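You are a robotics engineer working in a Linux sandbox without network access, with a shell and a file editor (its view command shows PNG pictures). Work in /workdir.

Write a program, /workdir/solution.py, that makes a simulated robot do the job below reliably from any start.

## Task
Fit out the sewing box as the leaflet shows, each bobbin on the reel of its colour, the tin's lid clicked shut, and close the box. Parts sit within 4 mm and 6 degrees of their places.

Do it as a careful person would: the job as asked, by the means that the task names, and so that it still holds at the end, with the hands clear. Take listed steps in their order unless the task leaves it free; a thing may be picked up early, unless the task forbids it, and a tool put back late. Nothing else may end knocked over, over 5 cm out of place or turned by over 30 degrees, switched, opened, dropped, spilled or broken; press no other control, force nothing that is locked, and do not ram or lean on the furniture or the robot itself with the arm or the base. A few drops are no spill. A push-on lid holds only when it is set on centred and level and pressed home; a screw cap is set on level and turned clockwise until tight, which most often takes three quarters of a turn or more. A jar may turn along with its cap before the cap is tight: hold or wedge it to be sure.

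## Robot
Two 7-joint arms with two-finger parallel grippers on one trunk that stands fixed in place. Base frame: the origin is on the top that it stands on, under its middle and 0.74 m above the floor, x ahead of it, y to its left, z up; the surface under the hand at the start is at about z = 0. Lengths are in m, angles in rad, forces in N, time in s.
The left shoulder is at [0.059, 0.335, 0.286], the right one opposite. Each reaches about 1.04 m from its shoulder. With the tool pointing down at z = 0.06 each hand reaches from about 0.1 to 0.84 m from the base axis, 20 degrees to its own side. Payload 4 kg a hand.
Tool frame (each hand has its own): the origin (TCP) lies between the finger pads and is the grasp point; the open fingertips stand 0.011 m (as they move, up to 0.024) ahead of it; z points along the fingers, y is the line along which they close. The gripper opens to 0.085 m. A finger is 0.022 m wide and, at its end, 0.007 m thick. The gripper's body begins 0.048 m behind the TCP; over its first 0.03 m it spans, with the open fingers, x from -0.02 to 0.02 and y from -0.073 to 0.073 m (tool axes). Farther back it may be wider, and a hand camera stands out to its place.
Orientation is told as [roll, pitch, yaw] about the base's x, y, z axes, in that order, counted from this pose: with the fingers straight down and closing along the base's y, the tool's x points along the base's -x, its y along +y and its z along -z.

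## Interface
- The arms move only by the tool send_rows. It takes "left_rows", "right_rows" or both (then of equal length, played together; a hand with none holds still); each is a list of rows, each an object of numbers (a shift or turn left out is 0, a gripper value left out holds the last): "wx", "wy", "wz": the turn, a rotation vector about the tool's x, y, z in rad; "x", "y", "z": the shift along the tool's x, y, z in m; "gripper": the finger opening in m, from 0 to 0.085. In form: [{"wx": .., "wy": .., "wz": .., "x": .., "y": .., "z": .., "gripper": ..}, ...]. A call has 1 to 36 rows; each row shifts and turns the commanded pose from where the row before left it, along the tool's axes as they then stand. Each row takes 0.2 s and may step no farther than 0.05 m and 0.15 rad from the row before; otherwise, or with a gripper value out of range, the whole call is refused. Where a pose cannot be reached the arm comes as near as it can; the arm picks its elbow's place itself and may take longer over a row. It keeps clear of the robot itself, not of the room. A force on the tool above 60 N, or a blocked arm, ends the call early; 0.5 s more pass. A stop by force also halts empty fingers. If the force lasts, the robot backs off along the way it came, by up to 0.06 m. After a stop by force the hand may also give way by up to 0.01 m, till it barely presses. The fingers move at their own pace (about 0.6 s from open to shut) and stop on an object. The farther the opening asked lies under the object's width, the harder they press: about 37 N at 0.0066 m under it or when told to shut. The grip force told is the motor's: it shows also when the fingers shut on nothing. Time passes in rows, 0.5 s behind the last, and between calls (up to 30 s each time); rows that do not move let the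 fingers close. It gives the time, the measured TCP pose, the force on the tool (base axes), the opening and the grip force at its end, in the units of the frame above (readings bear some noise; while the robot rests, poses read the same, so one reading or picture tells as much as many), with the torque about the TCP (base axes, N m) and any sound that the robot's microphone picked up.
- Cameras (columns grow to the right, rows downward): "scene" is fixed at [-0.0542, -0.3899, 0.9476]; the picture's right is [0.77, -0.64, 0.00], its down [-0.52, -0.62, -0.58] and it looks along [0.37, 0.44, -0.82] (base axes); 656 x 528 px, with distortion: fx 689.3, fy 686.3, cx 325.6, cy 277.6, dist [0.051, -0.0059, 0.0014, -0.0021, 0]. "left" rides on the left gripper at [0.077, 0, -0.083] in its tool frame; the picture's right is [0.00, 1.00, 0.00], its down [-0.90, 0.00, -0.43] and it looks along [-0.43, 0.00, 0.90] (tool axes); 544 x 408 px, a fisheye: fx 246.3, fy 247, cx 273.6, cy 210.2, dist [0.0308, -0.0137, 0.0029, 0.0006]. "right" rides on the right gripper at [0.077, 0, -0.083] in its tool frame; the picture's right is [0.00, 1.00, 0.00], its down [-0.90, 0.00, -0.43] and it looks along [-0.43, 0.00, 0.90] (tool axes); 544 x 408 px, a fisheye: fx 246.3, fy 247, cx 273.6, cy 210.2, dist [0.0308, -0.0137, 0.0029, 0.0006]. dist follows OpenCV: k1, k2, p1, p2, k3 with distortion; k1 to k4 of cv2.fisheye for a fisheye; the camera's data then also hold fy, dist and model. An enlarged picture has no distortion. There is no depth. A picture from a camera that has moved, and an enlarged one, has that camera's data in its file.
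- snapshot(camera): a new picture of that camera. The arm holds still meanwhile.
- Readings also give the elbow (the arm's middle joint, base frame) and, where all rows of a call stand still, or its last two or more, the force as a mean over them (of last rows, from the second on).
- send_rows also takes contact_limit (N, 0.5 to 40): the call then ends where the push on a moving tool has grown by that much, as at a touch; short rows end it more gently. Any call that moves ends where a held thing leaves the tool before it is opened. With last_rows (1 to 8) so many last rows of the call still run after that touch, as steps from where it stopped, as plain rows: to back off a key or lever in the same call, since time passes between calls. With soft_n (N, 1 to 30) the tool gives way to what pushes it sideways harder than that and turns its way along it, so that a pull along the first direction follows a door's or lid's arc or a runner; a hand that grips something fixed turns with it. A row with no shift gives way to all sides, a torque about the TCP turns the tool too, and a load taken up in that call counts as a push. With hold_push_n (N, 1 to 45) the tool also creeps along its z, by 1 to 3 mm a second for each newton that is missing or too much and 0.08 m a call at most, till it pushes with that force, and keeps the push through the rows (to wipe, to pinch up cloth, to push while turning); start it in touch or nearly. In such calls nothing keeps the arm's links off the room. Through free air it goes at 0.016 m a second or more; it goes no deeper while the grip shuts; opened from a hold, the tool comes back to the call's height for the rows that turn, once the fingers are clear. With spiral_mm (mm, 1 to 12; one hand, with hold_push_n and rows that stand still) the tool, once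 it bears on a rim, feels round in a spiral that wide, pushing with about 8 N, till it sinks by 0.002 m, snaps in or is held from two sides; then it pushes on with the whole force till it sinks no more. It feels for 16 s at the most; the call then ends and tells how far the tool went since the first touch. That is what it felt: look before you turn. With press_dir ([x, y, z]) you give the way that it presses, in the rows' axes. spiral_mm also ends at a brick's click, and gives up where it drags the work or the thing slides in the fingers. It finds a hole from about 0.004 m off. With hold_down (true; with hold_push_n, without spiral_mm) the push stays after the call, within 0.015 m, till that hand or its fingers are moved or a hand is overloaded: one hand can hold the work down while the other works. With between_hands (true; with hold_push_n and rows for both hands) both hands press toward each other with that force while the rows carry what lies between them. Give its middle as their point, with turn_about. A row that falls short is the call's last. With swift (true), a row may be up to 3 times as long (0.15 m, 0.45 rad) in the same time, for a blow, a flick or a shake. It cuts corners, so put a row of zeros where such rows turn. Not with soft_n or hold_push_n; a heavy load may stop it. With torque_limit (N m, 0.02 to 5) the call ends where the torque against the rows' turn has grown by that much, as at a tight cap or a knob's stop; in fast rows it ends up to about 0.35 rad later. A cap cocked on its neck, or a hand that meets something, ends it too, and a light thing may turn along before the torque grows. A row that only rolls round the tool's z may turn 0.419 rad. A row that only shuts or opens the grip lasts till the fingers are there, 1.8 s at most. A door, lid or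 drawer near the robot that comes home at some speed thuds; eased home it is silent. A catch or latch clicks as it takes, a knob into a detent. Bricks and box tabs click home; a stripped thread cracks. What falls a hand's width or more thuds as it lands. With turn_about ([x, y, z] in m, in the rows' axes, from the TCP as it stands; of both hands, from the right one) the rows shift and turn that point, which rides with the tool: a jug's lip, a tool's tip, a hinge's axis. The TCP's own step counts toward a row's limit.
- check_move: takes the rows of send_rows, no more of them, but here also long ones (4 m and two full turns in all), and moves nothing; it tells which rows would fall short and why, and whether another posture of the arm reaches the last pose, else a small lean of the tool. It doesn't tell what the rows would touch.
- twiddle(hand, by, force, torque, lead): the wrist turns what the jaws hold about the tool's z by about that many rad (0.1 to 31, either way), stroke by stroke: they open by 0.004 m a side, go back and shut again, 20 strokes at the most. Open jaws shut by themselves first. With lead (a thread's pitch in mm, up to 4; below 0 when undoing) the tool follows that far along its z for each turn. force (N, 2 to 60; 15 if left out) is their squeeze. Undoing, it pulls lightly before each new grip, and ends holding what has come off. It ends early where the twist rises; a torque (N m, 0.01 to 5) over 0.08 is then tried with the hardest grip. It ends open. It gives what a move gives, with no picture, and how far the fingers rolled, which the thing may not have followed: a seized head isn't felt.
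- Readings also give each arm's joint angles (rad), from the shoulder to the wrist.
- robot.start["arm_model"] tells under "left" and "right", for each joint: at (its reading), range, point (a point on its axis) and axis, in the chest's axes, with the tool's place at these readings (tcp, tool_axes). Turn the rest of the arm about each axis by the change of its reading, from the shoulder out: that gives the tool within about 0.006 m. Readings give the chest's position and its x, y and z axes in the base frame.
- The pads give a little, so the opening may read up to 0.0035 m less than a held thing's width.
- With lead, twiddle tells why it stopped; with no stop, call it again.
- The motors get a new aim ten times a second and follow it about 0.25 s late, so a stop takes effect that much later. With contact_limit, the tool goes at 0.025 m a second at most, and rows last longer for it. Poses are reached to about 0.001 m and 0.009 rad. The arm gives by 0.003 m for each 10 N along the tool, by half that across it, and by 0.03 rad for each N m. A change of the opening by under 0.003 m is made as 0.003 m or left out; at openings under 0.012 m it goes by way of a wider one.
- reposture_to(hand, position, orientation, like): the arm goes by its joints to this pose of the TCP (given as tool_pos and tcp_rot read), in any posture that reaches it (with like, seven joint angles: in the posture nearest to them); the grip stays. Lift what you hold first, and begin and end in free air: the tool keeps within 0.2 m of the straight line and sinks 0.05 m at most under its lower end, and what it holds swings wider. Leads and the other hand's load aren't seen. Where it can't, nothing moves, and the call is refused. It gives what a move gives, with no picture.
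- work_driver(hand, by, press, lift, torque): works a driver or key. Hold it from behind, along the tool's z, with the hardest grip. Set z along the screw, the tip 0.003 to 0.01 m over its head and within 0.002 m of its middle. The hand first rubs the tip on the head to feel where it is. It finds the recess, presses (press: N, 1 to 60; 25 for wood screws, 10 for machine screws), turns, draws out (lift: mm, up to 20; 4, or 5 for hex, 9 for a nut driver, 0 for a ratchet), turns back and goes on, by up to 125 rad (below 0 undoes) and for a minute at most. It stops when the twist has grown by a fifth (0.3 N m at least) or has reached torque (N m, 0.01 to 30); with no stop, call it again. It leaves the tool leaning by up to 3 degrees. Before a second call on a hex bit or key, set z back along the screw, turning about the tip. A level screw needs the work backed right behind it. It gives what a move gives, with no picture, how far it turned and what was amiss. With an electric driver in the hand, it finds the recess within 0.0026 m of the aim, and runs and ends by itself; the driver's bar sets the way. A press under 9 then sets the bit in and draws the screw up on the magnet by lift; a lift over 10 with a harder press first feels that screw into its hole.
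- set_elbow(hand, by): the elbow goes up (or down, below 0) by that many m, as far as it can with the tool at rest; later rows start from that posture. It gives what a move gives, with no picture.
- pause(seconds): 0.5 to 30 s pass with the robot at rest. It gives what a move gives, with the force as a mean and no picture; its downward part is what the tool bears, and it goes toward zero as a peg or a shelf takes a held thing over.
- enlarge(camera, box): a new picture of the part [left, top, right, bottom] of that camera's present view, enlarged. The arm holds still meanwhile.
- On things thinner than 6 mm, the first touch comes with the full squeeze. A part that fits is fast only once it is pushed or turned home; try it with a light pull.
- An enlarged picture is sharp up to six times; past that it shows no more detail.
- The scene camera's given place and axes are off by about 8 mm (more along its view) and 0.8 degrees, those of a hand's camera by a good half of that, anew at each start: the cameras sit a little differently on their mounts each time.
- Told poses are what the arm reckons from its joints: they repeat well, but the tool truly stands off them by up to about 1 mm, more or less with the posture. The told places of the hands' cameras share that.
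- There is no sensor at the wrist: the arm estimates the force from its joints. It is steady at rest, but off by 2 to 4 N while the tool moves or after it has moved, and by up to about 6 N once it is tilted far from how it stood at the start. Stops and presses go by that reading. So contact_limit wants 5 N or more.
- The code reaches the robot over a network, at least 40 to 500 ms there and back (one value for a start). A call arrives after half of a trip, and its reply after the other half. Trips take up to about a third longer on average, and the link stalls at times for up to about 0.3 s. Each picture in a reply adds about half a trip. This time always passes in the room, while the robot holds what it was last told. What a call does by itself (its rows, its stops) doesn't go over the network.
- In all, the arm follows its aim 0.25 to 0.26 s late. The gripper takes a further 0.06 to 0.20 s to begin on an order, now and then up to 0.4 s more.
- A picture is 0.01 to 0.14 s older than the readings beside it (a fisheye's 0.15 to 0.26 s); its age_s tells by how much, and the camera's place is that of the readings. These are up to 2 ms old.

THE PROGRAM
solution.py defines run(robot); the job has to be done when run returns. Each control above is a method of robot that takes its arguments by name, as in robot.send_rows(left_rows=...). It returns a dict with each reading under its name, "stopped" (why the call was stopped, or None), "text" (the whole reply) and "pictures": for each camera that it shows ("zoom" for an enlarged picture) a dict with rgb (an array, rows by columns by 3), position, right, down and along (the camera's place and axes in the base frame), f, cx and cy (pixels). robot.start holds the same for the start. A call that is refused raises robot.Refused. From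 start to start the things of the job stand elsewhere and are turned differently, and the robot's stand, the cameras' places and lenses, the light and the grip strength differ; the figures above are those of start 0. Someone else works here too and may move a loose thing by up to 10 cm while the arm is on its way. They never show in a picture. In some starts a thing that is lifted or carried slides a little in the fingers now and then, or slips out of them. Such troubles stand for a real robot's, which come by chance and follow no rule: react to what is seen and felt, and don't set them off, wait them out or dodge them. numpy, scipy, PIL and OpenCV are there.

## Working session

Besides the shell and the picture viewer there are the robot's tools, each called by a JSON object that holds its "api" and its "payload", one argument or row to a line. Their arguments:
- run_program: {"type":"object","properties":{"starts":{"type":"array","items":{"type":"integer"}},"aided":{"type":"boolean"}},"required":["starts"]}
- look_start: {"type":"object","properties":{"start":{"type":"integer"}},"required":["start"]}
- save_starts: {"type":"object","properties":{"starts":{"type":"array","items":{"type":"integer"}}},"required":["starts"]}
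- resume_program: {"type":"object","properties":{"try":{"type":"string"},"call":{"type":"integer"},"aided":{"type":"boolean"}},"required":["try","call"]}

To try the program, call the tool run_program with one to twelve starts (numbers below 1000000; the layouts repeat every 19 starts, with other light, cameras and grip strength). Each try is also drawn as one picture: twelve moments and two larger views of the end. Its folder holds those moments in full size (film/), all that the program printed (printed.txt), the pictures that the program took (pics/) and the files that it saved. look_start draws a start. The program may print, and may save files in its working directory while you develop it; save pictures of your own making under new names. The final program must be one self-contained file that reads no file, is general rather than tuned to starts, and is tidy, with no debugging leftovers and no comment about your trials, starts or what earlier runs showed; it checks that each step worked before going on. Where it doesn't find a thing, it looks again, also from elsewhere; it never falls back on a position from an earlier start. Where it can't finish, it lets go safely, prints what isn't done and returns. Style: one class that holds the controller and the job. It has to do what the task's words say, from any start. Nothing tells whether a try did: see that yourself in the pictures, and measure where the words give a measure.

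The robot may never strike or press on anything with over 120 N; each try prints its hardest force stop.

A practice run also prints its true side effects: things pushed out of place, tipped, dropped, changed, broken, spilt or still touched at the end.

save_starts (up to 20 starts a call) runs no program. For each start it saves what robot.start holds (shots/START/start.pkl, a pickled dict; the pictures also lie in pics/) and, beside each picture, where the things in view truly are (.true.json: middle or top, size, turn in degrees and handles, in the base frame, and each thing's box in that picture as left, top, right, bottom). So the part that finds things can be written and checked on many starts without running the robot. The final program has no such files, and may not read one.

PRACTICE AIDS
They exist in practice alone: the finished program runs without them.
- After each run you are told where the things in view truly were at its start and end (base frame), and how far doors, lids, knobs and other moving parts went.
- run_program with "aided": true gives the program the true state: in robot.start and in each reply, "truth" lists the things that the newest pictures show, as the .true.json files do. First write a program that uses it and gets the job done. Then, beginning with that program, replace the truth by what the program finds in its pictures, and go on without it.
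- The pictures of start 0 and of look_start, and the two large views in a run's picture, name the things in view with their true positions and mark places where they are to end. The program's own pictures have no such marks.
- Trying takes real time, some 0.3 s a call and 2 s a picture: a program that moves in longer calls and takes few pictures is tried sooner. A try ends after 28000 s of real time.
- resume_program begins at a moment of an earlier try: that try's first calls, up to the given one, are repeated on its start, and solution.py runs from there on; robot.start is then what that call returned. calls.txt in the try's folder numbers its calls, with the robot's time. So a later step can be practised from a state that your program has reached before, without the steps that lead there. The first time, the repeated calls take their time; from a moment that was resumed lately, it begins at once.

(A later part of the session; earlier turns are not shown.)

```bash
cd /workdir && cat parts/7_job.py
```

```text
    # Looking round

    def overlook(self):
        """Pictures of the whole table from both hands' cameras, which stand otherwise from time to time."""
        views, turn = [], 0.25 * (self.overlooks % 3)
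        self.overlooks += 1
        for hand, stations in STATIONS.items():
            for x, y, yaw in stations:
                self.travel(hand, (x, y, HIGH, 0, 0, yaw + SIDE[hand] * turn), 0.085)
                views += self.look_wide(hand)
        self.add_layers(views)
        self.dbg('survey', views)  #dbg
        return views

    def survey(self):
        """Calibrates the cameras and finds all that stands on the table."""
        self.gauge = []
        for hand in SIDE:
            self.stand_ready(hand)
        views = self.overlook()
        for guess in self.flat_candidates(self.box, views, [])[:1]:
            self.box.pose = guess
            self.add_gauge(views)
        self.find_box(views)
        for view in self.gauge:
            view.box = self.box.pose
        for hand in reversed(SIDE):
            self.tune(hand)
        self.find_box(views)
        doubtful, lid = self.study(views), self.parts[-1]
        if lid.pose is not None:
            self.wall = max(self.wall, moved(lid.pose, lid.shape.surface)[:, 1].max() + 0.006)
        self.surveyed = True
        for thing in doubtful:
            if thing.pose is None or not self.examine(thing, thing.pose, views):
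                self.seek(thing, views)

    def tune(self, hand):
        """Calibrates a hand's camera more closely, from low over the box."""
        views = []
        for twist in (-2.0, -0.7, 0.7, 2.0):
            pose = np.r_[self.box.pose[:2, 3], 0.13, 0, 0, 0]
            pose[5] = middle_yaw(hand, tool_at(pose)) + SIDE[hand] * twist
            pose[:2] += 0.05 * np.array([np.cos(pose[5]), np.sin(pose[5])])
            self.travel(hand, pose)
            views.append(self.look_at(hand, self.box))
        self.add_gauge(views)

    def face(self, spot, bearings, heights):
        """Takes a hand to where its camera looks at a spot along one of the bearings; returns the hand, if any."""
        points, found, parked = self.obstacles(), [], {hand: self.parked(hand) for hand in SIDE}
        for height, slant, hand, bearing in product(heights, (0.35, 0.8), SIDE, bearings):
            tool = frame(*spot[:2], height, yaw=bearing) @ frame(-slant * height) @ DOWN
            pose = pose_of(tool, middle_yaw(hand, tool))
            if (effort := strain(hand, pose)) < 0.95:
                found.append((effort + 0.8 * parked[hand] + 15 * height + 2 * slant, hand, pose))
        found.sort(key=lambda option: option[0])
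        clear = (option for option in found if self.room(option[2], points) > 0.012)
        for _, hand, pose in islice(clear, 6):
            self.park(OTHER[hand])
            way = self.route(hand, self.pose(hand), pose, points)
            if way and self.reaches(hand, way):
                self.go(hand, pose, 0.085)
                return hand
        return None

    def go_round(self, spot, heights, sides):
        """Faces a spot from up to so many sides, as far apart as can be, and each time yields the hand that does."""
        bearings, apart = np.arange(12) * np.pi / 6, np.full(12, np.pi)
        for _ in range(sides):
            for least in (5.5 / sides, 0.9, 0.4):
                if hand := self.face(spot, bearings[apart > least], heights):
                    apart = np.minimum(apart, np.arccos(np.cos(bearings - self.pose(hand)[5])))
                    yield hand
                    break
            else:
                return

    def examine(self, thing, guess, overview):
        """Takes a close look at a thing's guessed pose, however it lies there; returns whether it is there."""
        form, middle = thing.shape, moved(guess, thing.shape.middle)
        thing.pose = guess
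        heights = max(0.11, 0.06 + form.radius, 0.07 + middle[2]) + np.array([0, 0.05, 0.12])
        views = [self.look(hand, moved(guess, form.hull), 0.025) for hand in self.go_round(middle, heights, 3)]
        self.add_layers(views)
        if len(views) < 2:
            views += [view for view in overview if len(self.visible_edges(view, form, guess, self.known(thing))) > 20]
        self.dbg('survey', views)  #dbg
        thing.pose = self.best_pose(thing, views, middle) if len(views) > 1 else None
        if thing.pose is None:
            thing.absent.append(middle)
            return False
        if thing.notches:
            self.find_notches(thing, views)
        self.settle(thing)
        self.unclutter(thing)
        return True

    def best_pose(self, thing, views, spot):
        """The pose near a spot in which a thing agrees best with close pictures; None if it isn't there."""
        form, others, fits = thing.shape, self.known(but=thing), []
        self.add_backdrop(views, thing)
        alike = [other for other in (self.box, *self.parts) if other.shape is form]
        clues = [self.clues(other, views, spot) for other in alike]
        cells = spot + 2 * MM * (np.indices((13, 13, 5)).reshape(3, -1).T - [6, 6, 2])
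        for _, thing.pose in self.search(thing, views, cells)[:5]:
            support = self.fit(thing, views, LOOSE, 0.002)
            colours = {other.name: self.scores(other, clue, thing.pose[None])[1, 0]
                       for other, clue in zip(alike, clues)}
            taken = any(other.shape is form and norm(moved(other.pose - thing.pose, form.middle)) < form.radius / 2
                        for other in others)
            shown = sum(len(self.visible_edges(view, form, thing.pose)) for view in views)
            if colours[thing.name] == max(colours.values()) and not taken:
                merit = support * colours[thing.name] ** 0.25 + 0.04 * (lean(thing.pose) < UPRIGHT)
                fits.append((merit, shown, thing.pose))
            self.dbg('examined', thing.name, round(_, 2), round(support, 2), np.round(list(colours.values()), 2), round(support * colours[thing.name] ** 0.25, 2), shown, taken, np.round(moved(thing.pose, form.middle) * 1000), round(lean(thing.pose), 2))  #dbg
        return max([(0, None), *((merit * shown ** 0.3, pose) for merit, shown, pose in fits if merit > 0.28)],
                   key=lambda fit: fit[0])[1]

    def settle(self, thing):
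        """Rounds off a found pose: upright or on the table where it nearly is, and a round thing's x level or up."""
        form, pose = thing.shape, thing.pose @ frame(*thing.shape.middle)
        if (form is REEL or form is BOBBIN) and lean(pose) > np.pi / 2:
            pose = pose @ frame(roll=np.pi)
        if not thing.plan:
            pose = pose @ frame(yaw=np.arctan2(pose[2, 1], pose[2, 0]))
        if lean(pose) < UPRIGHT:
            pose = frame(*pose[:3, 3], yaw=heading(pose))
        pose = pose @ frame(*-form.middle)
        free = thing.top and all(distance(other.shape.solids, moved(inv(other.pose) @ pose, form.hull)).min() > 4 * MM
                                 for other in self.known(but=thing))
        thing.pose = grounded(form, pose) if moved(pose, form.hull)[:, 2].min() < (8 if free else 3.5) * MM else pose

    def seek(self, thing, views, spot=None):
        """Examines the likeliest places of a thing in these pictures, near a spot or anywhere, till it is found."""
        cells = self.grid(4 * MM).reshape(-1, 3)
        if spot is not None:
            cells = cells[norm(cells[:, :2] - spot[:2], axis=1) < 0.24]
        cells = cells[cKDTree(self.sheets[:, :2]).query(cells[:, :2], distance_upper_bound=0.01)[0] > 0.008]
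        self.add_backdrop(views, thing)
        cells = np.vstack([cells + [0, 0, z] for z in (0.006, 0.02, 0.04, 0.06)])
        for _ in range(3 if spot is not None else 5):
            score, guess = self.search(thing, views, cells)[0]
            self.dbg('guess', thing.name, round(score, 2), np.round(moved(guess, thing.shape.middle) * 1000), round(lean(guess), 2))  #dbg
            if score < 0.06:
                break
            if self.examine(thing, guess, views):
                return True
        return False

    def locate(self, thing):
        """Looks for a missing thing: round the spot where it was last, then twice over the whole table."""
        thing.absent = []
        if thing.last is not None:
            spot = moved(thing.last, thing.shape.middle)
            views = [view for hand in self.go_round(spot, (0.2, 0.27, HIGH), 4) for view in self.look_wide(hand)]
            self.add_layers(views)
            self.dbg('survey', views)  #dbg
            if views and self.seek(thing, views, spot):
                return
        if not any(self.seek(thing, self.overlook()) for _ in range(2)):
            thing.rounds += 4
            raise RuntimeError(f"the {thing.name} is not to be seen")

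    def lose(self, thing, how):
        """Notes that a thing has to be looked for; returns the error that tells so."""
        thing.last, thing.pose, thing.done = thing.pose, None, False
        return RuntimeError(f"the {thing.name} {how}")

    def track(self, thing, hand, spread=SLIDING, reach=0.004):
        """Looks at a thing and corrects its pose; returns the view."""
        before, view = thing.pose, self.look_at(hand, thing)
        if self.fit(thing, [view], spread, reach) < thing.faint:
            thing.pose = before
            raise self.lose(thing, "isn't where it was")
        self.take_along(thing, before)
        return view

    def take_along(self, thing, before):
        """Corrects the poses of all that sits in or on a thing that was at another pose before."""
        carried = [thing]
        for other in self.parts:
            if other.done and any(other.base is base for base in carried):
                other.pose = thing.pose @ inv(before) @ other.pose
                carried.append(other)

    def find_notches(self, thing, views):
        """Flips a divider's frame so that its notches are where they show; returns by how much that is plain."""
        middle, others = frame(*thing.shape.middle), self.known(but=thing)
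        poses = [thing.pose @ middle @ frame(roll=roll, yaw=yaw) @ inv(middle)
                 for roll in (0, np.pi)[:1 + (lean(thing.pose) > UPRIGHT)] for yaw in (0, np.pi)]
        supports = [np.nan_to_num(self.align(views, thing.notches, lambda _, view: inv(self.camera(view)) @ pose,
                                             [0], [4], others)[1]).sum() for pose in poses]
        self.dbg('notch', np.round(supports, 2))  #dbg
        thing.pose = poses[np.argmax(supports)]
        return np.ptp(supports)

    def tell_ends(self, thing):
        """Looks at a standing short divider from its sides till it is plain which end has the notch."""
        views = []
        for bearing in heading(thing.pose) + np.array([0, np.pi]):
            if hand := self.face(thing.pose[:3, 3], bearing + np.array([-0.2, 0, 0.2]), (0.12, 0.15)):
                views.append(self.track(thing, hand))
                if self.find_notches(thing, views) > 0.25:
                    return

    # Handling

    def reach_for(self, hand, goal):
        """Brings the open fingers gently round a thing; returns whether they got there."""
        self.move(hand, [backed(goal, 0.055)], 0.02)
        return not self.feel(hand, goal, 0.005) or norm((self.pose(hand) - goal)[:3]) < 0.003

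    def pick(self, thing, plan):
        """Grips a thing and lifts it, or takes it over from the other hand."""
        hand, giver = plan.hand, self.held
        thing.tried.append(plan.pick)
        self.travel(hand, backed(plan.pick, HOVER), plan.width + SPARE)
        thing.pose = thing.pose @ frame(yaw=plan.spin)
        view = self.track(thing, hand, LOOSE if giver else SLIDING)
        if giver:
            giver.grip = inv(self.tool(giver.hand)) @ thing.pose
        goal = pose_of(thing.pose @ plan.hold, plan.pick[5])
        if not self.reach_for(hand, goal):
            raise self.lose(thing, "is blocked by something")
        self.set_fingers(hand, 0)
        if not 0.75 * plan.width - 2 * MM < self.opening(hand) < plan.width + 3 * MM:
            raise self.lose(thing, "isn't between the fingers")
        if giver:
            self.release(giver.hand)
        tool = self.tool(hand)
        thing.pose = frame(*-moved(inv(tool) @ thing.pose, thing.shape.middle)[1] * tool[:3, 1]) @ thing.pose
        if giver:
            self.fit(thing, [view, self.look_at(hand, thing)], LOOSE, 0.002)
        else:
            self.fit(thing, [self.look_at(hand, thing)], np.array(SLIDING) / 2, 0.002)
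        self.held = Record(thing=thing, hand=hand, grip=inv(tool) @ thing.pose, width=plan.width,
                           opening=self.opening(hand), origin=not giver and Record(target=thing.pose, put=goal))
        self.move(hand, [self.aimed[hand] + step for step in plan.lift], 0.015)

    def check_grip(self):
        """Looks whether the held thing has slid, swung or spun between the pads."""
        held, thing = self.held, self.held.thing
        tool, view = self.tool(held.hand), self.look_at(held.hand, thing)
        pads, expected = tool @ frame(z=fingertip(held.opening) - 8 * MM), tool @ held.grip
        if len(self.visible_edges(view, thing.shape, expected, self.known(but=thing))) < 20:
            return

        def tried(pose, bonus=0.0):
            thing.pose = pose
            spread = (0.0003, 0.0002, 0.001, 0.002, 0.006, 0.003 * bool(thing.plan))
            return self.fit(thing, [view], spread, 0.001, pads) + bonus, thing.pose

        slides = [frame(z=slide * MM) for slide in (-9, -6, -3, 3, 6, 10, 15)]
        angles = (-0.2, -0.1, -0.04, 0.04, 0.1, 0.2)
        swings = [pads @ frame(pitch=angle) @ inv(pads) for angle in angles]
        spins = [expected @ frame(yaw=angle) @ inv(expected) for angle in angles if thing.shape is RAIL]
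        best = first = tried(expected, 0.05)
        for changes in (slides, swings, spins, slides):
            best = max([best, *(tried(change @ best[1]) for change in changes)], key=lambda fit: fit[0])
            if best is first and best[0] > 0.75:
                break
        self.dbg('grip', round(first[0] - 0.05, 2), round(best[0], 2), np.round((best[1] - expected)[:3, 3] * 1000, 1), np.round(Rotation.from_matrix((inv(expected) @ best[1])[:3, :3]).as_rotvec(), 3))  #dbg
        shift = norm(moved(best[1] - expected, thing.shape.hull), axis=1).max()
        if best[0] >= max(0.55, first[0] + 0.1 * (not thing.plan)) and shift > (2 if thing.plan else 3) * MM:
            held.grip = inv(tool) @ best[1]
            self.dbg('SLID')  #dbg
        thing.pose = tool @ held.grip

    def aim(self, thing, hand):
        """Looks where the thing's place now is, unless the thing hides it."""
        if thing.shape is not LID:
            self.track(self.box, hand, STANDING)
            if thing.base.top:
                self.track(thing.base, hand, reach=0.002)
        return self.home(thing)

    @staticmethod
    def home(thing):
< truncated lines 280-288 >
... """Lowers the held thing to the goal, and jiggles it just past each height at which it may catch."""
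        play = (2.3 if thing.plan else 1.2) * MM
        for height in (*(thing.catches - 2 * MM), 0):
            level = goal + height * UP
            for size in (play, play + 0.8 * MM, 0):
                self.feel(hand, level, 1.5 * MM, 9)
                short = self.pose(hand)[2] - level[2]
                self.dbg('lower', round(height * 1000), np.round((self.pose(hand) - level) * 1000, 1))  #dbg
                if short < 2.5 * MM:
                    break
                if not size:
                    return
                self.jiggle(hand, level + (short - 2 * MM) * UP, size)
            if height:
                self.jiggle(hand, level, play)

    def rise(self, thing):
        """How high any point of a thing stands over where it belongs."""
        return moved(thing.pose - self.home(thing), thing.shape.hull)[:, 2].max()

    def is_home(self, thing, drop=0.0):
        """Whether a thing sits in its place, or at most this drop over it, turned any way that makes no difference."""
        offset = inv(self.home(thing)) @ thing.pose
        turn = abs(heading(offset)) if thing.plan else 0
        return (norm(offset[:2, 3]) < thing.slack and self.rise(thing) < drop + (3.5 if thing.plan else 4.5) * MM
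                and lean(offset) < 0.1 and min(turn, np.pi - turn * thing.symmetric) < 0.1)

    def insert(self, thing, hand, yaw):
        """Takes the held thing to its place; where it sticks, lifts it out and aims anew."""
        entry = thing.catches[0]
        for offset in (0, 0, 0.8, -0.8, 1.5, -1.5):
            self.check_grip()
            goal = pose_of(self.aim(thing, hand) @ inv(self.held.grip), yaw)
            if thing.plan:
                self.move(hand, [goal + (entry + 0.012) * UP], 0.015)
                goal = pose_of(self.aim(thing, hand) @ frame(0, offset * MM) @ inv(self.held.grip), yaw)
            self.move(hand, [goal + (entry + 0.006) * UP], 0.015)
            if thing.shape is TIN_LID:
                self.clicked = False
                self.feel(hand, goal - 3 * MM * UP, MM, 12)
            else:
                self.lower(thing, hand, goal)
            self.check_grip()
            self.dbg('rise', round(self.rise(thing) * 1000, 1), np.round((inv(self.home(thing)) @ thing.pose)[:2, 3] * 1000, 1))  #dbg
            if self.is_home(thing, 0 if thing.plan or thing.shape is TIN_LID else 2.5 * MM):
                return
            self.move(hand, [self.aimed[hand] + (entry + 0.02) * UP], 0.006)
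        raise RuntimeError(f"the {thing.name} doesn't go home")

    def press_home(self, thing, hand):
        """Presses the middle of the tin's lid with shut fingers till it has clicked."""
        top = thing.pose @ frame(z=thing.shape.hull[:, 2].max() + fingertip(0))
        goal = np.r_[top[:3, 3], 0, 0, self.aimed[hand][5]]
        for force in (32, 42):
            self.move(hand, [goal + 0.05 * UP], 0.02, 0)
            self.move(hand, [goal + 0.008 * UP], 0.01)
            self.feel(hand, goal - 3 * MM * UP, MM)
            self.push_down(hand, force)
            self.draw_back(hand)
            if self.clicked:
                return self.set_fingers(hand, 0.06)
        raise self.lose(thing, "hasn't clicked")

    def put(self, thing, plan):
        """Sets the held thing into its place and checks that it stays there."""
        hand = plan.hand
        thing.tried.append(plan.put)
        self.travel(hand, self.above(plan.put, self.home(thing)))
        self.insert(thing, hand, plan.put[5])
        self.release(hand)
        thing.pose = self.home(thing)
        if thing.shape is TIN_LID:
            self.press_home(thing, hand)
        support = self.fit(thing, [self.look_at(hand, thing)], SLIDING, 0.004)
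        if thing.shape is TIN_LID and support > thing.faint:
            thing.base.pose = thing.pose @ inv(thing.place)
        self.dbg('placed', np.round((inv(self.home(thing)) @ thing.pose)[:3, 3] * 1000, 1))  #dbg
        if support < thing.faint or not self.is_home(thing):
            raise self.lose(thing, "doesn't sit in its place")
        thing.done = True

    def release(self, hand):
        width, self.held = self.held.width, None
        self.set_fingers(hand, width + RELEASE)
        self.move(hand, [backed(self.aimed[hand], HOVER)], 0.015)

    def set_down(self, thing, plan):
        """Leaves the held thing somewhere for a while."""
        hand = self.held.hand
        self.travel(hand, self.above(plan.put, plan.target))
        self.check_grip()
        goal = pose_of(plan.target @ inv(self.held.grip), plan.put[5])
        self.move(hand, [goal + 0.03 * UP], 0.02)
        self.feel(hand, goal, 1.5 * MM)
        self.release(hand)
        thing.pose = plan.target
        self.settle(thing)
        if lean(plan.target) > UPRIGHT:
            self.lose(thing, "may have tipped")

    def hand_over(self, thing, plan):
        """Passes a divider that is held by its edges to the other hand, which fits it."""
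        self.travel(plan.hand, plan.put)
        self.check_grip()
        plan = self.plan(thing, [self.home(thing)], hands=[OTHER[plan.hand]])
        if not plan:
            raise RuntimeError(f"the {thing.name} can't be passed on")
        self.pick(thing, plan)
        self.put(thing, plan)

    def drag(self, thing):
        """Sets shut fingertips on a thing that can't be gripped and draws it towards the open."""
        points, cover = self.obstacles(thing), moved(thing.pose, thing.shape.surface)
        top = cover[(cover[:, 2] - 0.5 * norm((cover - moved(thing.pose, thing.shape.middle))[:, :2], axis=1)).argmax()]
        around, found = cKDTree(points[points[:, 2] > cover[:, 2].min() + 3 * MM, :2]), []
        for bearing in np.arange(12) * np.pi / 6:
            way = 0.05 * np.array([np.cos(bearing), np.sin(bearing), 0, 0, 0, 0])
            gaps = around.query(cover[::3, None, :2] + np.linspace(way[:2] / 5, way[:2], 5))[0]
            crowded = np.exp(-gaps / 0.01).mean()
            for hand, yaw in product(SIDE, np.arange(12) * np.pi / 6):
                tool = frame(*top, yaw=yaw) @ frame(z=fingertip(0)) @ DOWN
                pose = pose_of(tool, middle_yaw(hand, tool))
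                effort = max(strain(hand, pose + HOVER * UP), strain(hand, pose), strain(hand, pose + way))
                again = sum(norm(pose + way - other) < 0.03 for other in thing.tried)
                if effort < 1:
                    found.append((20 * crowded + effort ** 2 + again, hand, [pose + HOVER * UP, pose, pose + way]))
        clear = (option for option in sorted(found, key=lambda option: option[0])
                 if all(self.room(pose, points, None, 0) > 2 * MM for pose in steps(option[2], 0.015, 1)))
        for _, hand, (hover, start, end) in islice(clear, 1):
            thing.tried.append(end)
            self.travel(hand, hover, 0)
            self.move(hand, [start + 0.015 * UP], 0.02)
            self.feel(hand, start - 4 * MM * UP, 1.5 * MM, 5)
            self.send(hand, self.rows(hand, [self.aimed[hand] + end - start], 0.004, 1), hold_push_n=6)
        raise self.lose(thing, "lies where it can't be gripped")

    # Choosing the next move: a thing to pick, the plan for it, and what to do with it then

    def move_aside(self, thing):
        """A move that takes a thing to a free place and stands it up there, or turns it that way."""
        for slope in (0, 1.1, np.pi / 2):
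            spots = slope < lean(thing.pose) + UPRIGHT and self.free_spots(thing, slope)
            if plan := spots and self.plan(thing, spots, makeshift=True):
                return thing, plan, self.set_down
        return None

    def move_on(self, thing):
        """A move that takes a thing to its place or a step towards it."""
        if plan := (thing.plan or lean(thing.pose) < UPRIGHT) and self.plan(thing, [self.home(thing)]):
            return thing, plan, self.put
        if not thing.notches:
            return self.move_aside(thing)
        for hand in sorted(SIDE, key=lambda hand: -SIDE[hand] * thing.pose[1, 3]):
            if plan := self.plan(thing, self.meetings(thing, hand), True, [hand]):
                return thing, plan, self.hand_over
        return None

    def move_neighbour(self, thing):
        """A move that takes away a part that keeps the hands from a thing."""
        for hand in SIDE:
            self.park(hand)
        cover, thinned = cKDTree(moved(thing.pose, thing.shape.surface)), copy(self)
        gaps = [(cover.query(other.pose[:3, 3])[0] - other.width / 2, other)
                for other in self.known(but=thing) if other.top and not other.done]
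        for gap, other in sorted(gaps, key=lambda pair: pair[0])[:4]:
            thinned.parts = [kept for kept in thinned.parts if kept is not other]
            if gap < 0.08 and thinned.move_on(thing):
                return self.move_aside(other)
        return None

    # The job

    def inspect(self):
        """Looks the box over from two sides and checks that all parts still sit in it."""
        fitted, views = [thing for thing in self.parts if thing.done], []
        for hand in self.go_round(self.box.pose[:3, 3], (0.17,), 2):
            views.append(self.track(self.box, hand, STANDING))
        for thing in fitted if views else ():
            pose = thing.pose
            support = self.fit(thing, views, SLIDING, 0.002)
            thing.pose = pose
            if support < thing.faint:
                raise self.lose(thing, "doesn't sit in its place any more")

    def centre(self, thing, handle):
        """Measures from two sides how far a thing that stands free in the box is off, and slides it back.

        The handle is the thing itself or its lid.
        """
        for _ in range(4):
            offsets, local = [], thing.place if handle is thing else thing.place @ handle.place
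            for hand in self.go_round(thing.pose[:3, 3], (0.13, 0.16), 2):
                self.track(self.box, hand, STANDING)
                self.track(handle, hand, reach=0.005)
                offsets.append((handle.pose - self.box.pose @ local)[:2, 3])
            offset = np.r_[np.mean(offsets, 0) if offsets else (0, 0), 0, 0, 0, 0]
            thing.pose, handle.pose = (frame(*offset) @ self.box.pose @ place for place in (thing.place, local))
            self.dbg('centre', thing.name, np.round(np.array(offsets) * 1000, 1).tolist())  #dbg
            plan = norm(offset) > 1.8 * MM and self.plan(handle, [handle.pose])
            if not plan:
                return
            self.slide(handle, plan, -offset)

    def slide(self, thing, plan, shift):
        """Grips a thing in the box, shifts it by a few millimetres and lets go."""
        hand = plan.hand
        self.travel(hand, backed(plan.pick, HOVER), plan.width + SPARE)
        self.track(self.box, hand, STANDING)
        goal = pose_of(thing.pose @ frame(yaw=plan.spin) @ plan.hold, plan.pick[5])
        if self.reach_for(hand, goal):
            self.set_fingers(hand, 0)
            self.move(hand, [goal + 2 * MM * UP, goal + shift + 2 * MM * UP, goal + shift], MM)
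            self.set_fingers(hand, plan.width + RELEASE)
            thing.pose = frame(*shift) @ thing.pose
        self.draw_back(hand)

    def find_box_again(self):
        """Looks for the box; all that it holds has moved with it."""
        rear = self.box.last[:3, 0]
        fitted = [thing for thing in self.parts if thing.done]
        for thing in fitted:
            thing.pose = None
        self.locate(self.box)
        self.box.pose = self.box.pose @ frame(yaw=np.pi * (self.box.pose[:3, 0] @ rear < 0))
        for thing in fitted:
            thing.pose = self.home(thing)

    def fit_in(self, thing):
        """Does the next step towards having a thing in its place."""
        self.dbg('part', thing.name)  #dbg
        for hand in filter(self.twisted, SIDE):
            self.park(hand)
        if self.box.pose is None:
            self.find_box_again()
        for other in self.parts:
            if other.pose is None and (other is thing or other.last is not None and thing.rounds < 4):
                self.locate(other)
        if self.is_home(thing) and (self.clicked or thing.shape is not TIN_LID):
            thing.pose, thing.done = self.home(thing), True
            return
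        if thing.shape is LID and thing.rounds < 3:
            cushion, tin, tin_lid = self.parts[-4:-1]
            self.centre(cushion, cushion)
            self.centre(tin, tin_lid)
        if thing.rounds in ((1, 2, 6) if thing.shape is LID else (3, 7)):
            self.inspect()
        if not thing.symmetric and lean(thing.pose) < UPRIGHT:
            self.tell_ends(thing)
        if move := self.move_on(thing) or self.move_neighbour(thing):
            thing, plan, then = move
            self.pick(thing, plan)
            then(thing, plan)
        else:
            self.drag(thing)

    def withdraw(self, hand):
        self.set_fingers(hand, self.opening(hand) + RELEASE)
        self.draw_back(hand)
        self.stand_ready(hand)

    def recover(self):
        """Draws the hands clear. What one holds is put back, or failing that lowered where it is."""
        for hand in SIDE:
            if not self.parked(hand) and not self.load(hand):
                self.withdraw(hand)
        held = self.held
        if held and held.origin:
            origin, held.origin = held.origin, None
            self.set_down(held.thing, origin)
        elif held:
            height = moved(held.thing.pose, held.thing.shape.hull)[:, 2].min()
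            self.feel(held.hand, self.aimed[held.hand] - height * UP, 0.003)
            self.held = None
            self.lose(held.thing, "has been let go")
            self.withdraw(held.hand)

    def attempt(self, step, *things):
        """Does a step; after a trouble, says what it was and clears up."""
        for action in (lambda: step(*things), self.recover, self.recover, self.recover):
            try:
                return action()
            except Exception as trouble:
                print(f"At {self.state['time']:.0f} s: {trouble}")
                self.dbg('TROUBLE', trouble, '' if type(trouble) is RuntimeError else __import__('traceback').format_exc())  #dbg

    def run(self):
        self.dbg('resume')  #dbg
        while waiting := [thing for thing in self.parts if not thing.done]:
            waiting[0].rounds += 1
            if waiting[0].rounds > ROUNDS:
                break
            if self.surveyed:
                self.attempt(self.fit_in, waiting[0])
            else:
                self.attempt(self.survey)
        for hand in SIDE:
            self.attempt(self.park, hand)
        print("Not in place: " + ", ".join(thing.name for thing in waiting) if waiting else "The job is done.")
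        self.dbg('part', 'end')  #dbg
#DBGMETHOD


def run(robot):
    SewingBox(robot).run()
```

```bash
cd /workdir && cat parts/0_head.py parts/1_shapes.py parts/2_things.py
```

```text
"""Fits out the sewing box as its leaflet shows and closes it.

The hand cameras are calibrated on the box, every part is found by fitting its
known outline to pictures, and each is carried to its place and checked there.
Tables are in millimetres; all else is in metres and radians.
"""
from copy import copy
from itertools import combinations, islice, product
from types import SimpleNamespace as Record

import cv2
import numpy as np
from numpy.linalg import inv, norm
from scipy import ndimage
from scipy.spatial import ConvexHull, cKDTree
from scipy.spatial.transform import Rotation

MM = 0.001
SIDE = {"left": 1, "right": -1}
OTHER = {"left": "right", "right": "left"}
DOWN = np.diag([-1.0, 1.0, -1.0, 1.0])
ROW = ("x", "y", "z", "wx", "wy", "wz")
UP = np.array([0, 0, 1.0, 0, 0, 0])
STILL = {"x": 0.0}
ROUGH = np.array([0.0008] * 3 + [0.006] * 3)  # how closely an arm meets its aim
SLIDING = (0.002, 0.002, 0, 0, 0, 0.02)  # how far a thing that stands on something may be off its known pose
STANDING = (0.002, 0.002, 0.001, 0, 0, 0.01)  # the same for the box, which also shows how high the hand truly is
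LOOSE = (0.002, 0.002, 0.002, 0.03, 0.03, 0.03)  # the same for a thing that may lean
UPRIGHT = 0.12  # a thing that leans less counts as standing
ROUNDS = 14  # how many steps a part may take to get to its place
HIGH = 0.35
HOVER = 0.08  # how far a hand stands back from a thing to look at it
LIFT = 0.09
SPARE, RELEASE = 0.012, 0.008  # how much wider than a thing the fingers open to take it and to leave it
PARK = {"left": (0.35, 0.52, HIGH, 0, 0, 1.2), "right": (0.30, -0.55, HIGH, 0, 0, -1.3)}
READY = {"left": (0.42, 0.28, 0.38, 0, 0, 0.8), "right": (0.42, -0.28, 0.38, 0, 0, -0.8)}
STATIONS = {  # x, y and yaw of the tool, from where the hand's camera overlooks the table
    "left": ((0.45, 0.50, 0.8), (0.33, 0.56, 2.2), (0.28, 0.25, 3.3), (0.42, 0.35, 1.57), (0.45, 0.22, 0.1),
             (0.25, 0.10, 0.0)),
    "right": ((0.48, -0.20, -0.1), (0.48, 0.10, 0.0), (0.40, 0.15, -1.57), (0.27, 0.08, -3.0), (0.25, -0.22, -3.3),
              (0.48, -0.10, -1.7), (0.25, -0.08, 0.0))}


def frame(x=0.0, y=0.0, z=0.0, roll=0.0, pitch=0.0, yaw=0.0):
    """The rigid motion with this shift and these turns about x, y and z."""
    motion = np.eye(4)
    (cr, cp, cy), (sr, sp, sy) = np.cos([roll, pitch, yaw]), np.sin([roll, pitch, yaw])
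    motion[:3] = [[cy * cp, cy * sp * sr - sy * cr, cy * sp * cr + sy * sr, x],
                  [sy * cp, sy * sp * sr + cy * cr, sy * sp * cr - cy * sr, y],
                  [-sp, cp * sr, cp * cr, z]]
    return motion


def moved(motion, points):
    return points @ motion[:3, :3].T + motion[:3, 3]


def heading(motion):
    return np.arctan2(motion[1, 0], motion[0, 0])


def tool_at(pose):
    """The tool's frame for a pose of a hand."""
    return frame(*pose) @ DOWN


def pose_of(tool, near):
    """The pose of a hand that has this tool frame, with the yaw that is nearest to near."""
    roll, pitch, yaw = Rotation.from_matrix((tool @ DOWN)[:3, :3]).as_euler("xyz")
    return np.array([*tool[:3, 3], roll, pitch, near + (yaw - near + np.pi) % (2 * np.pi) - np.pi])


def backed(pose, length):
    """The pose after drawing back along the fingers."""
    return pose - length * np.r_[tool_at(pose)[:3, 2], 0, 0, 0]


def steps(way, length, angle):
    """The poses of a way, filled in so that no step is longer or turns more than this."""
    poses = [np.array(way[0], float)]
    for goal in way[1:]:
        change = goal - poses[-1]
        count = int(max(norm(change[:3]) / length, abs(change[3:]).sum() / angle)) + 1
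        poses += list(np.linspace(poses[-1], goal, count + 1)[1:])
    return poses


def arm(hand, tool):
    """The wrist's bearing and distance from the shoulder, and its bend when the elbow is up."""
    x, y, z = tool[:3, 3] - 0.3095 * tool[:3, 2] - [0.06, SIDE[hand] * 0.33, 0.286]
    bearing, span = np.arctan2(y, x), norm([x, y, z])
    dip = np.arccos(np.clip((span ** 2 + 0.3143 ** 2 - 0.4208 ** 2) / (2 * 0.3143 * span), -1, 1)) - np.arcsin(z / span)
    return bearing, span, np.arccos(frame(pitch=dip, yaw=bearing)[:3, 0] @ tool[:3, 2])


def middle_yaw(hand, tool):
    """The yaw at which the arm's last joint stands in the middle of its range."""
    return arm(hand, tool)[0] + SIDE[hand] * np.pi


def strain(hand, pose):
    """How near a pose is to the arm's limits: 0 where it is easy, over 1 where it is out of reach."""
    bearing, span, bend = arm(hand, tool_at(pose))
    mast = np.array([-0.07, -SIDE[hand] * 0.33])
    along = np.array([np.cos(bearing), np.sin(bearing)])
    apart = norm(mast - along * np.clip(mast @ along, 0, span))
    return max(0, (0.32 - span) / 0.068, (span - 0.64) / 0.08, (bend - 1.7) / 0.3, (0.17 - apart) / 0.07,
               (abs(pose[5] - bearing - SIDE[hand] * np.pi) - 2.2) / 0.8)


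def line(start, end, step=5.0):
    """Points along a straight edge, each followed by its direction."""
    start, end = np.array(start, float), np.array(end, float)
    length = norm(end - start)
    count = max(2, round(length / step))
    along = (np.arange(count)[:, None] + 0.5) / count
    return np.hstack([(start + along * (end - start)) * MM, np.tile((end - start) / length, (count, 1))])


def loop(corners, step=5.0):
    return np.vstack([line(a, b, step) for a, b in zip(corners, corners[1:] + corners[:1])])


def rectangle(half_x, half_y, z, step=5.0):
    return loop([(-half_x, -half_y, z), (half_x, -half_y, z), (half_x, half_y, z), (-half_x, half_y, z)], step)


def circle(radius, z, x=0.0, y=0.0):
    turn = np.linspace(0, 2 * np.pi, int(16 + 1.5 * radius), endpoint=False)
    cos, sin = np.cos(turn), np.sin(turn)
    return np.stack([(x + radius * cos) * MM, (y + radius * sin) * MM, z * MM + 0 * turn, -sin, cos, 0 * turn], 1)


def block(x0, x1, y0, y1, z0, z1):
    """A solid: middle, half sizes, and a radius that rounds it to an upright cylinder."""
    return [(x0 + x1) / 2, (y0 + y1) / 2, (z0 + z1) / 2, abs(x1 - x0) / 2, abs(y1 - y0) / 2, abs(z1 - z0) / 2, 1e4]


def drum(radius, z0, z1, x=0.0, y=0.0):
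    return [x, y, (z0 + z1) / 2, radius, radius, (z1 - z0) / 2, radius]


def walls(half_x, half_y, thickness, z0, z1):
    """Four blocks around an open rectangle."""
    out_x, out_y = half_x + thickness, half_y + thickness
    return [solid for s in (-1, 1) for solid in (block(s * half_x, s * out_x, -out_y, out_y, z0, z1),
                                                 block(-out_x, out_x, s * half_y, s * out_y, z0, z1))]


def shape(solids, edges=(), flanks=(), dome=None):
    """The outlines of upright cones' flanks (x, y, r0, z0, r1, z1) and of a dome (r, z0, z1) depend on the eye."""
    solids = np.array(solids, float) * MM
    points = surface(solids)
    middle = (points.min(0) + points.max(0)) / 2
    return Record(solids=solids, surface=points, hull=points[ConvexHull(points).vertices], middle=middle,
                  radius=norm(points - middle, axis=1).max(), edges=np.vstack([np.zeros((0, 6)), *edges]),
                  flanks=flanks, dome=dome, aspects=None)


def turned(profile, rings, dome=None):
    """A round shape from its profile (radius, height) and the circles that show on it."""
    bands = [(a, b) for a, b in zip(profile, profile[1:]) if b[1] > a[1]]
    return shape([drum(min(a[0], b[0]), a[1], b[1]) for a, b in bands], [circle(*ring) for ring in rings],
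                 [(0, 0, *a, *b) for a, b in bands if not dome or a[1] < dome[1]], dome)


def meeting(solids, starts, ways):
    """After what share of its way each ray first meets a solid; infinite where it meets none."""
    start, way = starts[..., None, :] - solids[:, :3], ways[..., None, :] + 1e-9
    half = solids[:, 3:6] - [0.15 * MM, 0.15 * MM, 0.02 * MM]
    a, b = (-half - start) / way, (half - start) / way
    speed = (way[..., :2] ** 2).sum(-1)
    middle = -(start[..., :2] * way[..., :2]).sum(-1) / speed
    chord = middle ** 2 - ((start[..., :2] ** 2).sum(-1) - (solids[:, 6] - 0.15 * MM) ** 2) / speed
    chord = np.sqrt(np.maximum(chord, 0))
    enter = np.maximum(np.maximum(np.minimum(a, b).max(-1), middle - chord), 0)
    leave = np.minimum(np.maximum(a, b).min(-1), middle + chord)
    return np.where(leave > enter + 1e-4, enter, np.inf).min(-1)


def hidden(solids, points, eye):
    """Which points the solids hide from the eye."""
    return meeting(solids, points, eye - points) < 1


def distance(solids, points):
    """How far each point is from the nearest solid; below zero inside."""
    offset = points[:, None] - solids[:, :3]
    beyond = np.abs(offset) - solids[:, 3:6]
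    flat = np.maximum(norm(np.maximum(beyond[..., :2], 0), axis=2) + np.minimum(beyond[..., :2].max(2), 0),
                      norm(offset[..., :2], axis=2) - solids[:, 6])
    up = beyond[..., 2]
    return (np.hypot(np.maximum(flat, 0), np.maximum(up, 0)) + np.minimum(np.maximum(flat, up), 0)).min(1)


def outline(form, eye):
    """The shape's edges together with the outlines of its round faces as seen from the eye."""
    edges = [form.edges]
    for x, y, r0, z0, r1, z1 in form.flanks:
        ex, ey, ez = eye / MM - [x, y, 0]
        nearness = (r0 + (r1 - r0) / (z1 - z0) * (ez - z0)) / np.hypot(ex, ey)
        for side in (-1, 1) if abs(nearness) < 0.9 and z1 - z0 > 2 else ():
            turn = np.arctan2(ey, ex) + side * np.arccos(nearness)
            cos, sin = np.cos(turn), np.sin(turn)
            edges.append(line((x + r0 * cos, y + r0 * sin, z0), (x + r1 * cos, y + r1 * sin, z1), 3.0))
    if form.dome:
        radius, z0, z1 = form.dome
        scale = np.array([1, 1, (z1 - z0) / radius])
        sight = (eye - [0, 0, z0 * MM]) / scale
        ring = circle(radius, radius ** 2 * MM / norm(sight)).reshape(-1, 2, 3)
        ring = (ring @ np.vstack([np.linalg.svd(sight[None])[2][1:], sight / norm(sight)]) * scale).reshape(-1, 6)
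        edges.append(ring[ring[:, 2] > -0.1 * MM * radius] + z0 * MM * UP)
    return np.vstack(edges)


def surface(solids):
    """Points that cover the solids' tops and sides."""
    points = []
    for x, y, z, half_x, half_y, half_z, radius in solids:
        u, v = (a.ravel() for a in np.meshgrid(*(np.linspace(-h, h, int(h / 0.003) + 2) for h in (half_x, half_y))))
        scale = np.minimum(1, radius / (np.hypot(u, v) + 1e-9))
        rim = (abs(u) == half_x) | (abs(v) == half_y)
        for depth in np.linspace(0, 2 * half_z, int(half_z / 0.007) + 2):
            points.append(np.stack([x + u * scale, y + v * scale, z + half_z - depth + 0 * u], 1)[rim | (depth == 0)])
    return np.vstack(points)


def spiral(count):
    """Evenly spread shares from 0 to 1, each with a bearing as a complex number."""
    return (np.arange(count) + 0.5) / count, np.exp(2.39996j * np.arange(count))


def aspects(form):
    """How a shape looks from many directions: points on its edges and on its faces, and how large it shows."""
    if form.aspects is None:
        share, bearing = spiral(200)
        flat = bearing * np.sqrt(1 - (2 * share - 1) ** 2)
        sights, edges, faces, areas = np.stack([flat.real, flat.imag, 2 * share - 1], 1), [], [], []
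        share, bearing = spiral(1500)
        flat = form.radius * np.sqrt(share) * bearing
        for sight in sights:
            eye = form.middle + max(0.25, 3 * form.radius) * sight
            seen = outline(form, eye)
            seen = seen[~hidden(form.solids, seen[:, :3], eye)]
            edges.append(seen[np.linspace(0, len(seen) - 1, 48).astype(int)])
            ways = form.middle - eye + np.stack([flat.real, flat.imag], 1) @ np.linalg.svd(sight[None])[2][1:]
            reach = meeting(form.solids, eye, ways)
            hits = eye + ways[reach < np.inf] * reach[reach < np.inf, None]
            faces.append(hits[np.linspace(0, len(hits) - 1, 32).astype(int)])
            areas.append(len(hits))
        edges = np.float32(edges)
        form.aspects = Record(sights=np.float32(sights), points=np.hstack([edges[..., :3], np.float32(faces)]),
                              along=edges[..., 3:], areas=areas / np.mean(areas))
    return form.aspects


def lean(pose):
    """The angle between a thing's axis and the vertical."""
    return np.arccos(np.clip(pose[2, 2], -1, 1))


def lowest(solids, place):
    """The height of the solids' lowest corner."""
    return (moved(place, solids[:, :3])[:, 2] - solids[:, 3:6] @ abs(place[2, :3])).min()


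def grounded(form, pose):
    """The pose moved up or down till the shape touches the table."""
    return frame(z=-moved(pose, form.hull)[:, 2].min()) @ pose


def gripper(opening):
    """The solids of fingers, body, wrist and camera in the tool's frame; the camera comes last."""
    half, tip = opening / 2 / MM, fingertip(opening) / MM
    fingers = [solid for s in (-1, 1) for solid in (
        block(-11, 11, s * half, s * (half + 7.5), tip - 37.5, tip),
        block(-11, 11, s * half, s * (half + 15), tip - 37.5, tip - 24),
        block(-19, 19, s * 0.8 * half, s * (half + 30), -48, tip - 34),
        block(-19, 19, s * 20, s * max(half + 30, 56), -48, -30))]
    return MM * np.array(fingers + [block(-20, 20, -73, 73, -80, -48), drum(46, -360, -78),
                                    block(40, 80, -47, 47, -180, -130), block(40, 104, -16, 16, -122, -74)])


def fingertip(opening):
    """How far the fingertips stand ahead of the tool's point."""
    return np.sqrt(0.0575 ** 2 - (opening / 2 - 0.005) ** 2) - 0.0332


PEGS = (90, 45, 0, -45, -90)
GUIDES = ([block(8 + s * 2.9, 8 + s * 8, t * 114.2, t * 120, 8, 32) for s in (-1, 1) for t in (-1, 1)]
          + [block(-80, -74.2, t * 40 + s * 2.9, t * 40 + s * 8, 8, 32) for s in (-1, 1) for t in (-1, 1)])
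BOX = shape(
    [block(-88, 88, -128, 128, 0, 8.3), *walls(80, 120, 11, 1.7, 22), *walls(80, 120, 5.2, 8, 32),
     *walls(80, 120, 2.2, 8, 36), *GUIDES, drum(13.5, 8, 18, -20), drum(6, 8, 20, -56)],
    [rectangle(*size, 8) for size in ((91, 131, 1.7), (91, 131, 22), (85.2, 125.2, 22), (85.2, 125.2, 32),
                                      (82.2, 122.2, 36), (80, 120, 36), (80, 120, 8.3))]
    + [circle(13.5, 20, -20), circle(9.3, 18, -20), circle(3.4, 23, -56)],
    [(-20, 0, 13.5, 8.3, 13.5, 20), (-56, 0, 6, 8.3, 6, 19)])
LID = shape(
    [block(-91, 91, -131, 131, 0, 63), block(-78, 78, -119, 119, 63, 67), block(-8, 8, -50, 50, 87, 100.5)],
    [rectangle(91, 131, 0), rectangle(91, 131, 63), rectangle(78, 119, 67), rectangle(8, 50.5, 100.5, 3)]
    + [line((x, y, 0), (x, y, 63)) for x in (-91, 91) for y in (-131, 131)])
LONG_DIVIDER = shape(
    [block(-2.5, 2.5, -119.5, 119.5, 0, 20), block(-2.5, 2.5, -37, 37, 0, 40),
     block(-2.5, 2.5, 43, 119.5, 0, 40), block(-2.5, 2.5, -119.5, -43, 0, 40)],
    [loop([(x, y, z) for y, z in ((-119.5, 0), (-119.5, 40), (-43, 40), (-43, 20), (-37, 20), (-37, 40), (37, 40),
                                  (37, 20), (43, 20), (43, 40), (119.5, 40), (119.5, 0))], 4) for x in (-2.5, 2.5)]
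    + [line((-2, y, z), (2, y, z), 1) for y, z in product((-119.5, -43, -37, 37, 43, 119.5), (40,))])
SHORT_DIVIDER = shape(
    [block(-2.5, 2.5, -49, 49, 21, 40), block(-2.5, 2.5, -49, 35.3, 0, 40), block(-2.5, 2.5, 41.1, 49, 0, 40)],
    [loop([(x, y, z) for y, z in ((-49, 0), (-49, 40), (49, 40), (49, 0), (41.1, 0), (41.1, 21), (35.3, 21),
                                  (35.3, 0))], 3) for x in (-2.5, 2.5)]
    + [line((-2, y, z), (2, y, z), 1) for y, z in product((-49, 49), (0, 40))])
LONG_NOTCHES, SHORT_NOTCH = (
    shape(divider.solids / MM, [line((x, y, z), (x, y, z + 20), 1) for x, y in product((-2.5, 2.5), sides)])
    for divider, sides, z in ((LONG_DIVIDER, (-43, -37, 37, 43), 20), (SHORT_DIVIDER, (35.3, 41.1), 0)))
RACK = shape([block(-17, 17, -33, 33, -6, 16)])
RAIL = shape(
    [block(-28, 28, -118.5, 118.5, 0, 6.4), *(drum(2.75, 6, 67.5, 0, y) for y in PEGS)],
    [rectangle(28, 118.5, 0), rectangle(28, 118.5, 6.4)],
    [(0, y, *flank) for y in PEGS for flank in ((2.75, 6.4, 2.75, 63.5), (2.75, 63.5, 1.5, 67.7))])
REEL = turned([(12.9, 0), (12.9, 3.1), (12.1, 3.1), (12.1, 40.7), (12.9, 40.7), (12.9, 43.8)],
              [(12.1, 3.1), (12.9, 40.7), *product((12.9, 10.7, 5.45), (0, 43.8))])
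BOBBIN = turned([(10, 0), (10, 1.4), (9.4, 1.4), (9.4, 10.2), (10, 10.2), (10, 11.3)],
                [(10, 0.3), (9.4, 1.4), (10, 11.3), (3.15, 11.3), (3.15, 0)])
NEEDLE_CASE = turned([(8.9, 0), (8.9, 51.5), (6, 55.3), (2, 57.3)],
                     [(8.9, 0), (8.9, 37), (8.9, 41)], (8.9, 51.5, 57.5))
THIMBLE = turned([(9.6, 0), (9.6, 2), (8.9, 4), (7.9, 17.5), (5, 21.4)],
                 [(9.6, 0), (7.6, 0), (5.4, 21.4)], (8, 17.5, 22.5))
CUSHION = turned([(22.5, 0), (23.2, 17), (22.5, 20), (22.2, 25), (18, 32), (11, 35.5), (3, 37)],
                 [(22.5, 0), (22.5, 19.7)], (22.5, 25, 37.5))
TIN = turned([(23.5, 0), (23.5, 21), (21.5, 21), (21.5, 27)], [(23.5, 0), (23.5, 21), (21.5, 27), (20.3, 27)])
TIN_LID = turned([(25.1, 0), (25.1, 10.5), (23.2, 13.2)], [(25.1, 0), (22.5, 0), (23.2, 13.2), (19.1, 13.2)])
SHEET = shape([block(0, 2, -210, 210, 0, 300)],
              [loop([(0, -210, 5), (0, 210, 5), (0, 210, 302), (0, -210, 302)], 10)])
TRUNK = shape([drum(52, 0, 55), block(-50, 50, -38, 38, 50, 85), block(-110, 75, -27, 27, 85, 104),
               block(-80, 15, -16, 16, 100, 900), drum(47, 0, 700, 60, 330), drum(47, 0, 700, 60, -330)])

# Colours against the bare table: log ratios of brightness, red to green and green to blue.
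THREADS = {  # the thread, a reel's label, a bobbin's flange
    "red": ((-1.2, 0.9, -0.03), (-0.7, 0.76, 0.1), (0.05, 0.01, -0.09)),
    "yellow": ((-0.85, 0.18, 1.0), (-0.25, 0.15, 0.72), (0.05, -0.015, -0.015)),
    "green": ((-1.3, -0.49, 0.36), (-0.7, -0.33, 0.36), (0.05, -0.08, -0.065)),
    "blue": ((-1.3, -0.21, -0.5), (-0.55, -0.13, -0.45), (0.05, -0.06, -0.11)),
    "purple": ((-1.05, 0.31, -0.62), (-0.5, 0.27, -0.4), (0.05, -0.04, -0.125))}
TABLE, FELT, GINGHAM, STEEL = (-0.1, 0.005, 0.01), (-0.15, -0.1, 0.01), (-0.22, -0.05, -0.09), (-0.25, 0.04, 0.055)
OAK, WALNUT, BEECH = (-0.68, 0.27, 0.28), (-0.75, 0.26, 0.19), (-0.4, 0.16, 0.22)
PINK, TEAL, CREAM = (-0.32, 0.63, -0.28), (-0.85, -0.52, -0.04), (0, 0.035, 0.09)


def part(name, form, coats, base, place, catches, width, tips, shifts=(0,), notches=None, symmetric=True,
         plan=None, top=None, side=None, faint=0.43, slack=4):
    """A thing of the job.

    coats gives its colours, each from a height upward.
    place (x, y, z, turn) is where it belongs on its base; on the way down it may catch at some heights over that.
    It is gripped at this width, with the fingertips at one of the heights tips and one of the shifts along it.
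    A thing with notches is a divider, which waits in a rack.
    A flat thing is found by its plan (colour, half sizes, height), a round one by its top and its side (colour,
    radius, height). It counts as seen if more than the share faint of its edges shows, and as placed within slack.
    """
    return Record(name=name, shape=form, coats=coats, base=base, place=frame(*np.array(place[:3]) * MM, yaw=place[3]),
                  catches=np.array(catches) * MM, width=width * MM, tips=np.array(tips) * MM,
                  shifts=np.array(shifts) * MM, notches=notches, symmetric=symmetric, plan=plan, top=top, side=side,
                  faint=faint, slack=slack * MM, pose=None, last=None, done=False, rounds=0, tried=[], absent=[])


def leaflet():
    """The box and its parts, in the leaflet's order. The box's x points to its rear, its y to its left."""
    box = part("box", BOX, {0: FELT, 9: OAK}, None, (0, 0, 0, 0), (), 0, (), symmetric=False, plan=(FELT, 78, 118, 12))
    rail = part("peg rail", RAIL, {0: WALNUT, 7: BEECH}, box, (48.5, 0, 8.3, 0), (40, 28), 5.5, (36,),
                plan=(WALNUT, 28, 118, 6))
    tin = part("button tin", TIN, {0: TEAL}, box, (-36.7, -81, 8.3, 0), (40,), 47, (5, 9, 14),
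               top=(TEAL, 2, 25), side=(TEAL, 23.5, 10), slack=3)
    reels, bobbins = [], []
    for (name, (thread, label, flange)), y in zip(THREADS.items(), PEGS):
        wound = 0.45 * np.array(thread) - (0.3, 0, 0.03)
        reels.append(part(f"{name} reel", REEL, {0: label, 0.5: thread, 43.3: label}, rail, (0, y, 6.4, 0), (61.5,),
                          25.8, (18, 28), top=(label, 8, 43.8), side=(thread, 12.1, 22)))
        bobbins.append(part(f"{name} bobbin", BOBBIN, {0: flange, 1.2: wound, 10.4: flange}, rail, (0, y, 50.2, 0),
                            (17.5,), 20.4, (2.5,), top=(flange, 6.5, 11.4), side=(wound, 9.5, 5), faint=0.33))
    return box, [
        part("long divider", LONG_DIVIDER, {0: BEECH}, box, (8, 0, 8.3, 0), (28, 24), 5, (20,), (0, -20, 20),
             LONG_NOTCHES, plan=(BEECH, 2.5, 119, 44)),
        *(part(f"{side} short divider", SHORT_DIVIDER, {0: BEECH}, box, (-30.2, y, 8.3, -np.pi / 2), (40, 28, 24, 19),
               5, (20,), (0, -20, 20), SHORT_NOTCH, symmetric=False, plan=(BEECH, 2.5, 49, 44))
          for side, y in (("left", 40), ("right", -40))),
        rail, *reels, *bobbins,
        part("needle case", NEEDLE_CASE, {0: WALNUT}, box, (-20, 0, 8.3, 0), (11.5,), 17.8, (24, 34),
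             top=(WALNUT, 3, 56), side=((-1.05, 0.2, 0.13), 8.9, 20)),
        part("thimble", THIMBLE, {0: STEEL}, box, (-56, 0, 8.3, 0), (15,), 18, (3.5, 8, 11),
             top=((0, 0.015, 0.03), 3, 21.4), side=(STEEL, 8.5, 10), faint=0.3),
        part("pincushion", CUSHION, {0: OAK, 20: PINK}, box, (-36.7, 81, 8.3, 0), (40,), 45.5, (4, 9),
             top=(PINK, 9, 35), side=(OAK, 22.5, 8), faint=0.22, slack=3),
        tin,
        part("tin lid", TIN_LID, {0: CREAM}, tin, (0, 0, 22.3, 0), (5,), 50.4, (2.5,),
             top=(CREAM, 10, 13.2), side=((-0.33, 0.035, 0.09), 25.1, 6), faint=0.33),
        part("box lid", LID, {0: OAK, 62: GINGHAM, 68: WALNUT}, box, (0, 0, 22, 0), (14, 10), 16, (78,),
             plan=(GINGHAM, 78, 119, 67))]


class SewingBox:
    """Runs the robot and does the job. A pose of a hand is x, y, z, roll, pitch and yaw, as the robot tells it."""

    def __init__(self, robot):
        self.robot, self.state = robot, robot.start
        self.box, self.parts = leaflet()
        self.mount, self.lens = {}, {}
        if 'left' in robot.start.get('pictures', {}):  #dbg
            for hand in SIDE:
                picture = robot.start["pictures"][hand]
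                self.mount[hand] = inv(self.tool(hand)) @ self.told(picture)
                self.lens[hand] = Record(f=picture["f"], centre=np.array([picture["cx"], picture["cy"]]),
                                         size=np.array(picture["rgb"].shape[1::-1]))
        self.correction = {hand: np.eye(4) for hand in SIDE}
        self.white, self.gauge = {}, []
        self.sheets = self.racks = self.clutter = np.zeros((0, 3))
        self.wall = 0.70
        self.aimed = {hand: self.pose(hand) for hand in SIDE}
        self.held, self.clicked, self.surveyed, self.overlooks = None, False, False, 0

    def known(self, but=None):
        return [thing for thing in (self.box, *self.parts) if thing.pose is not None and thing is not but]
```

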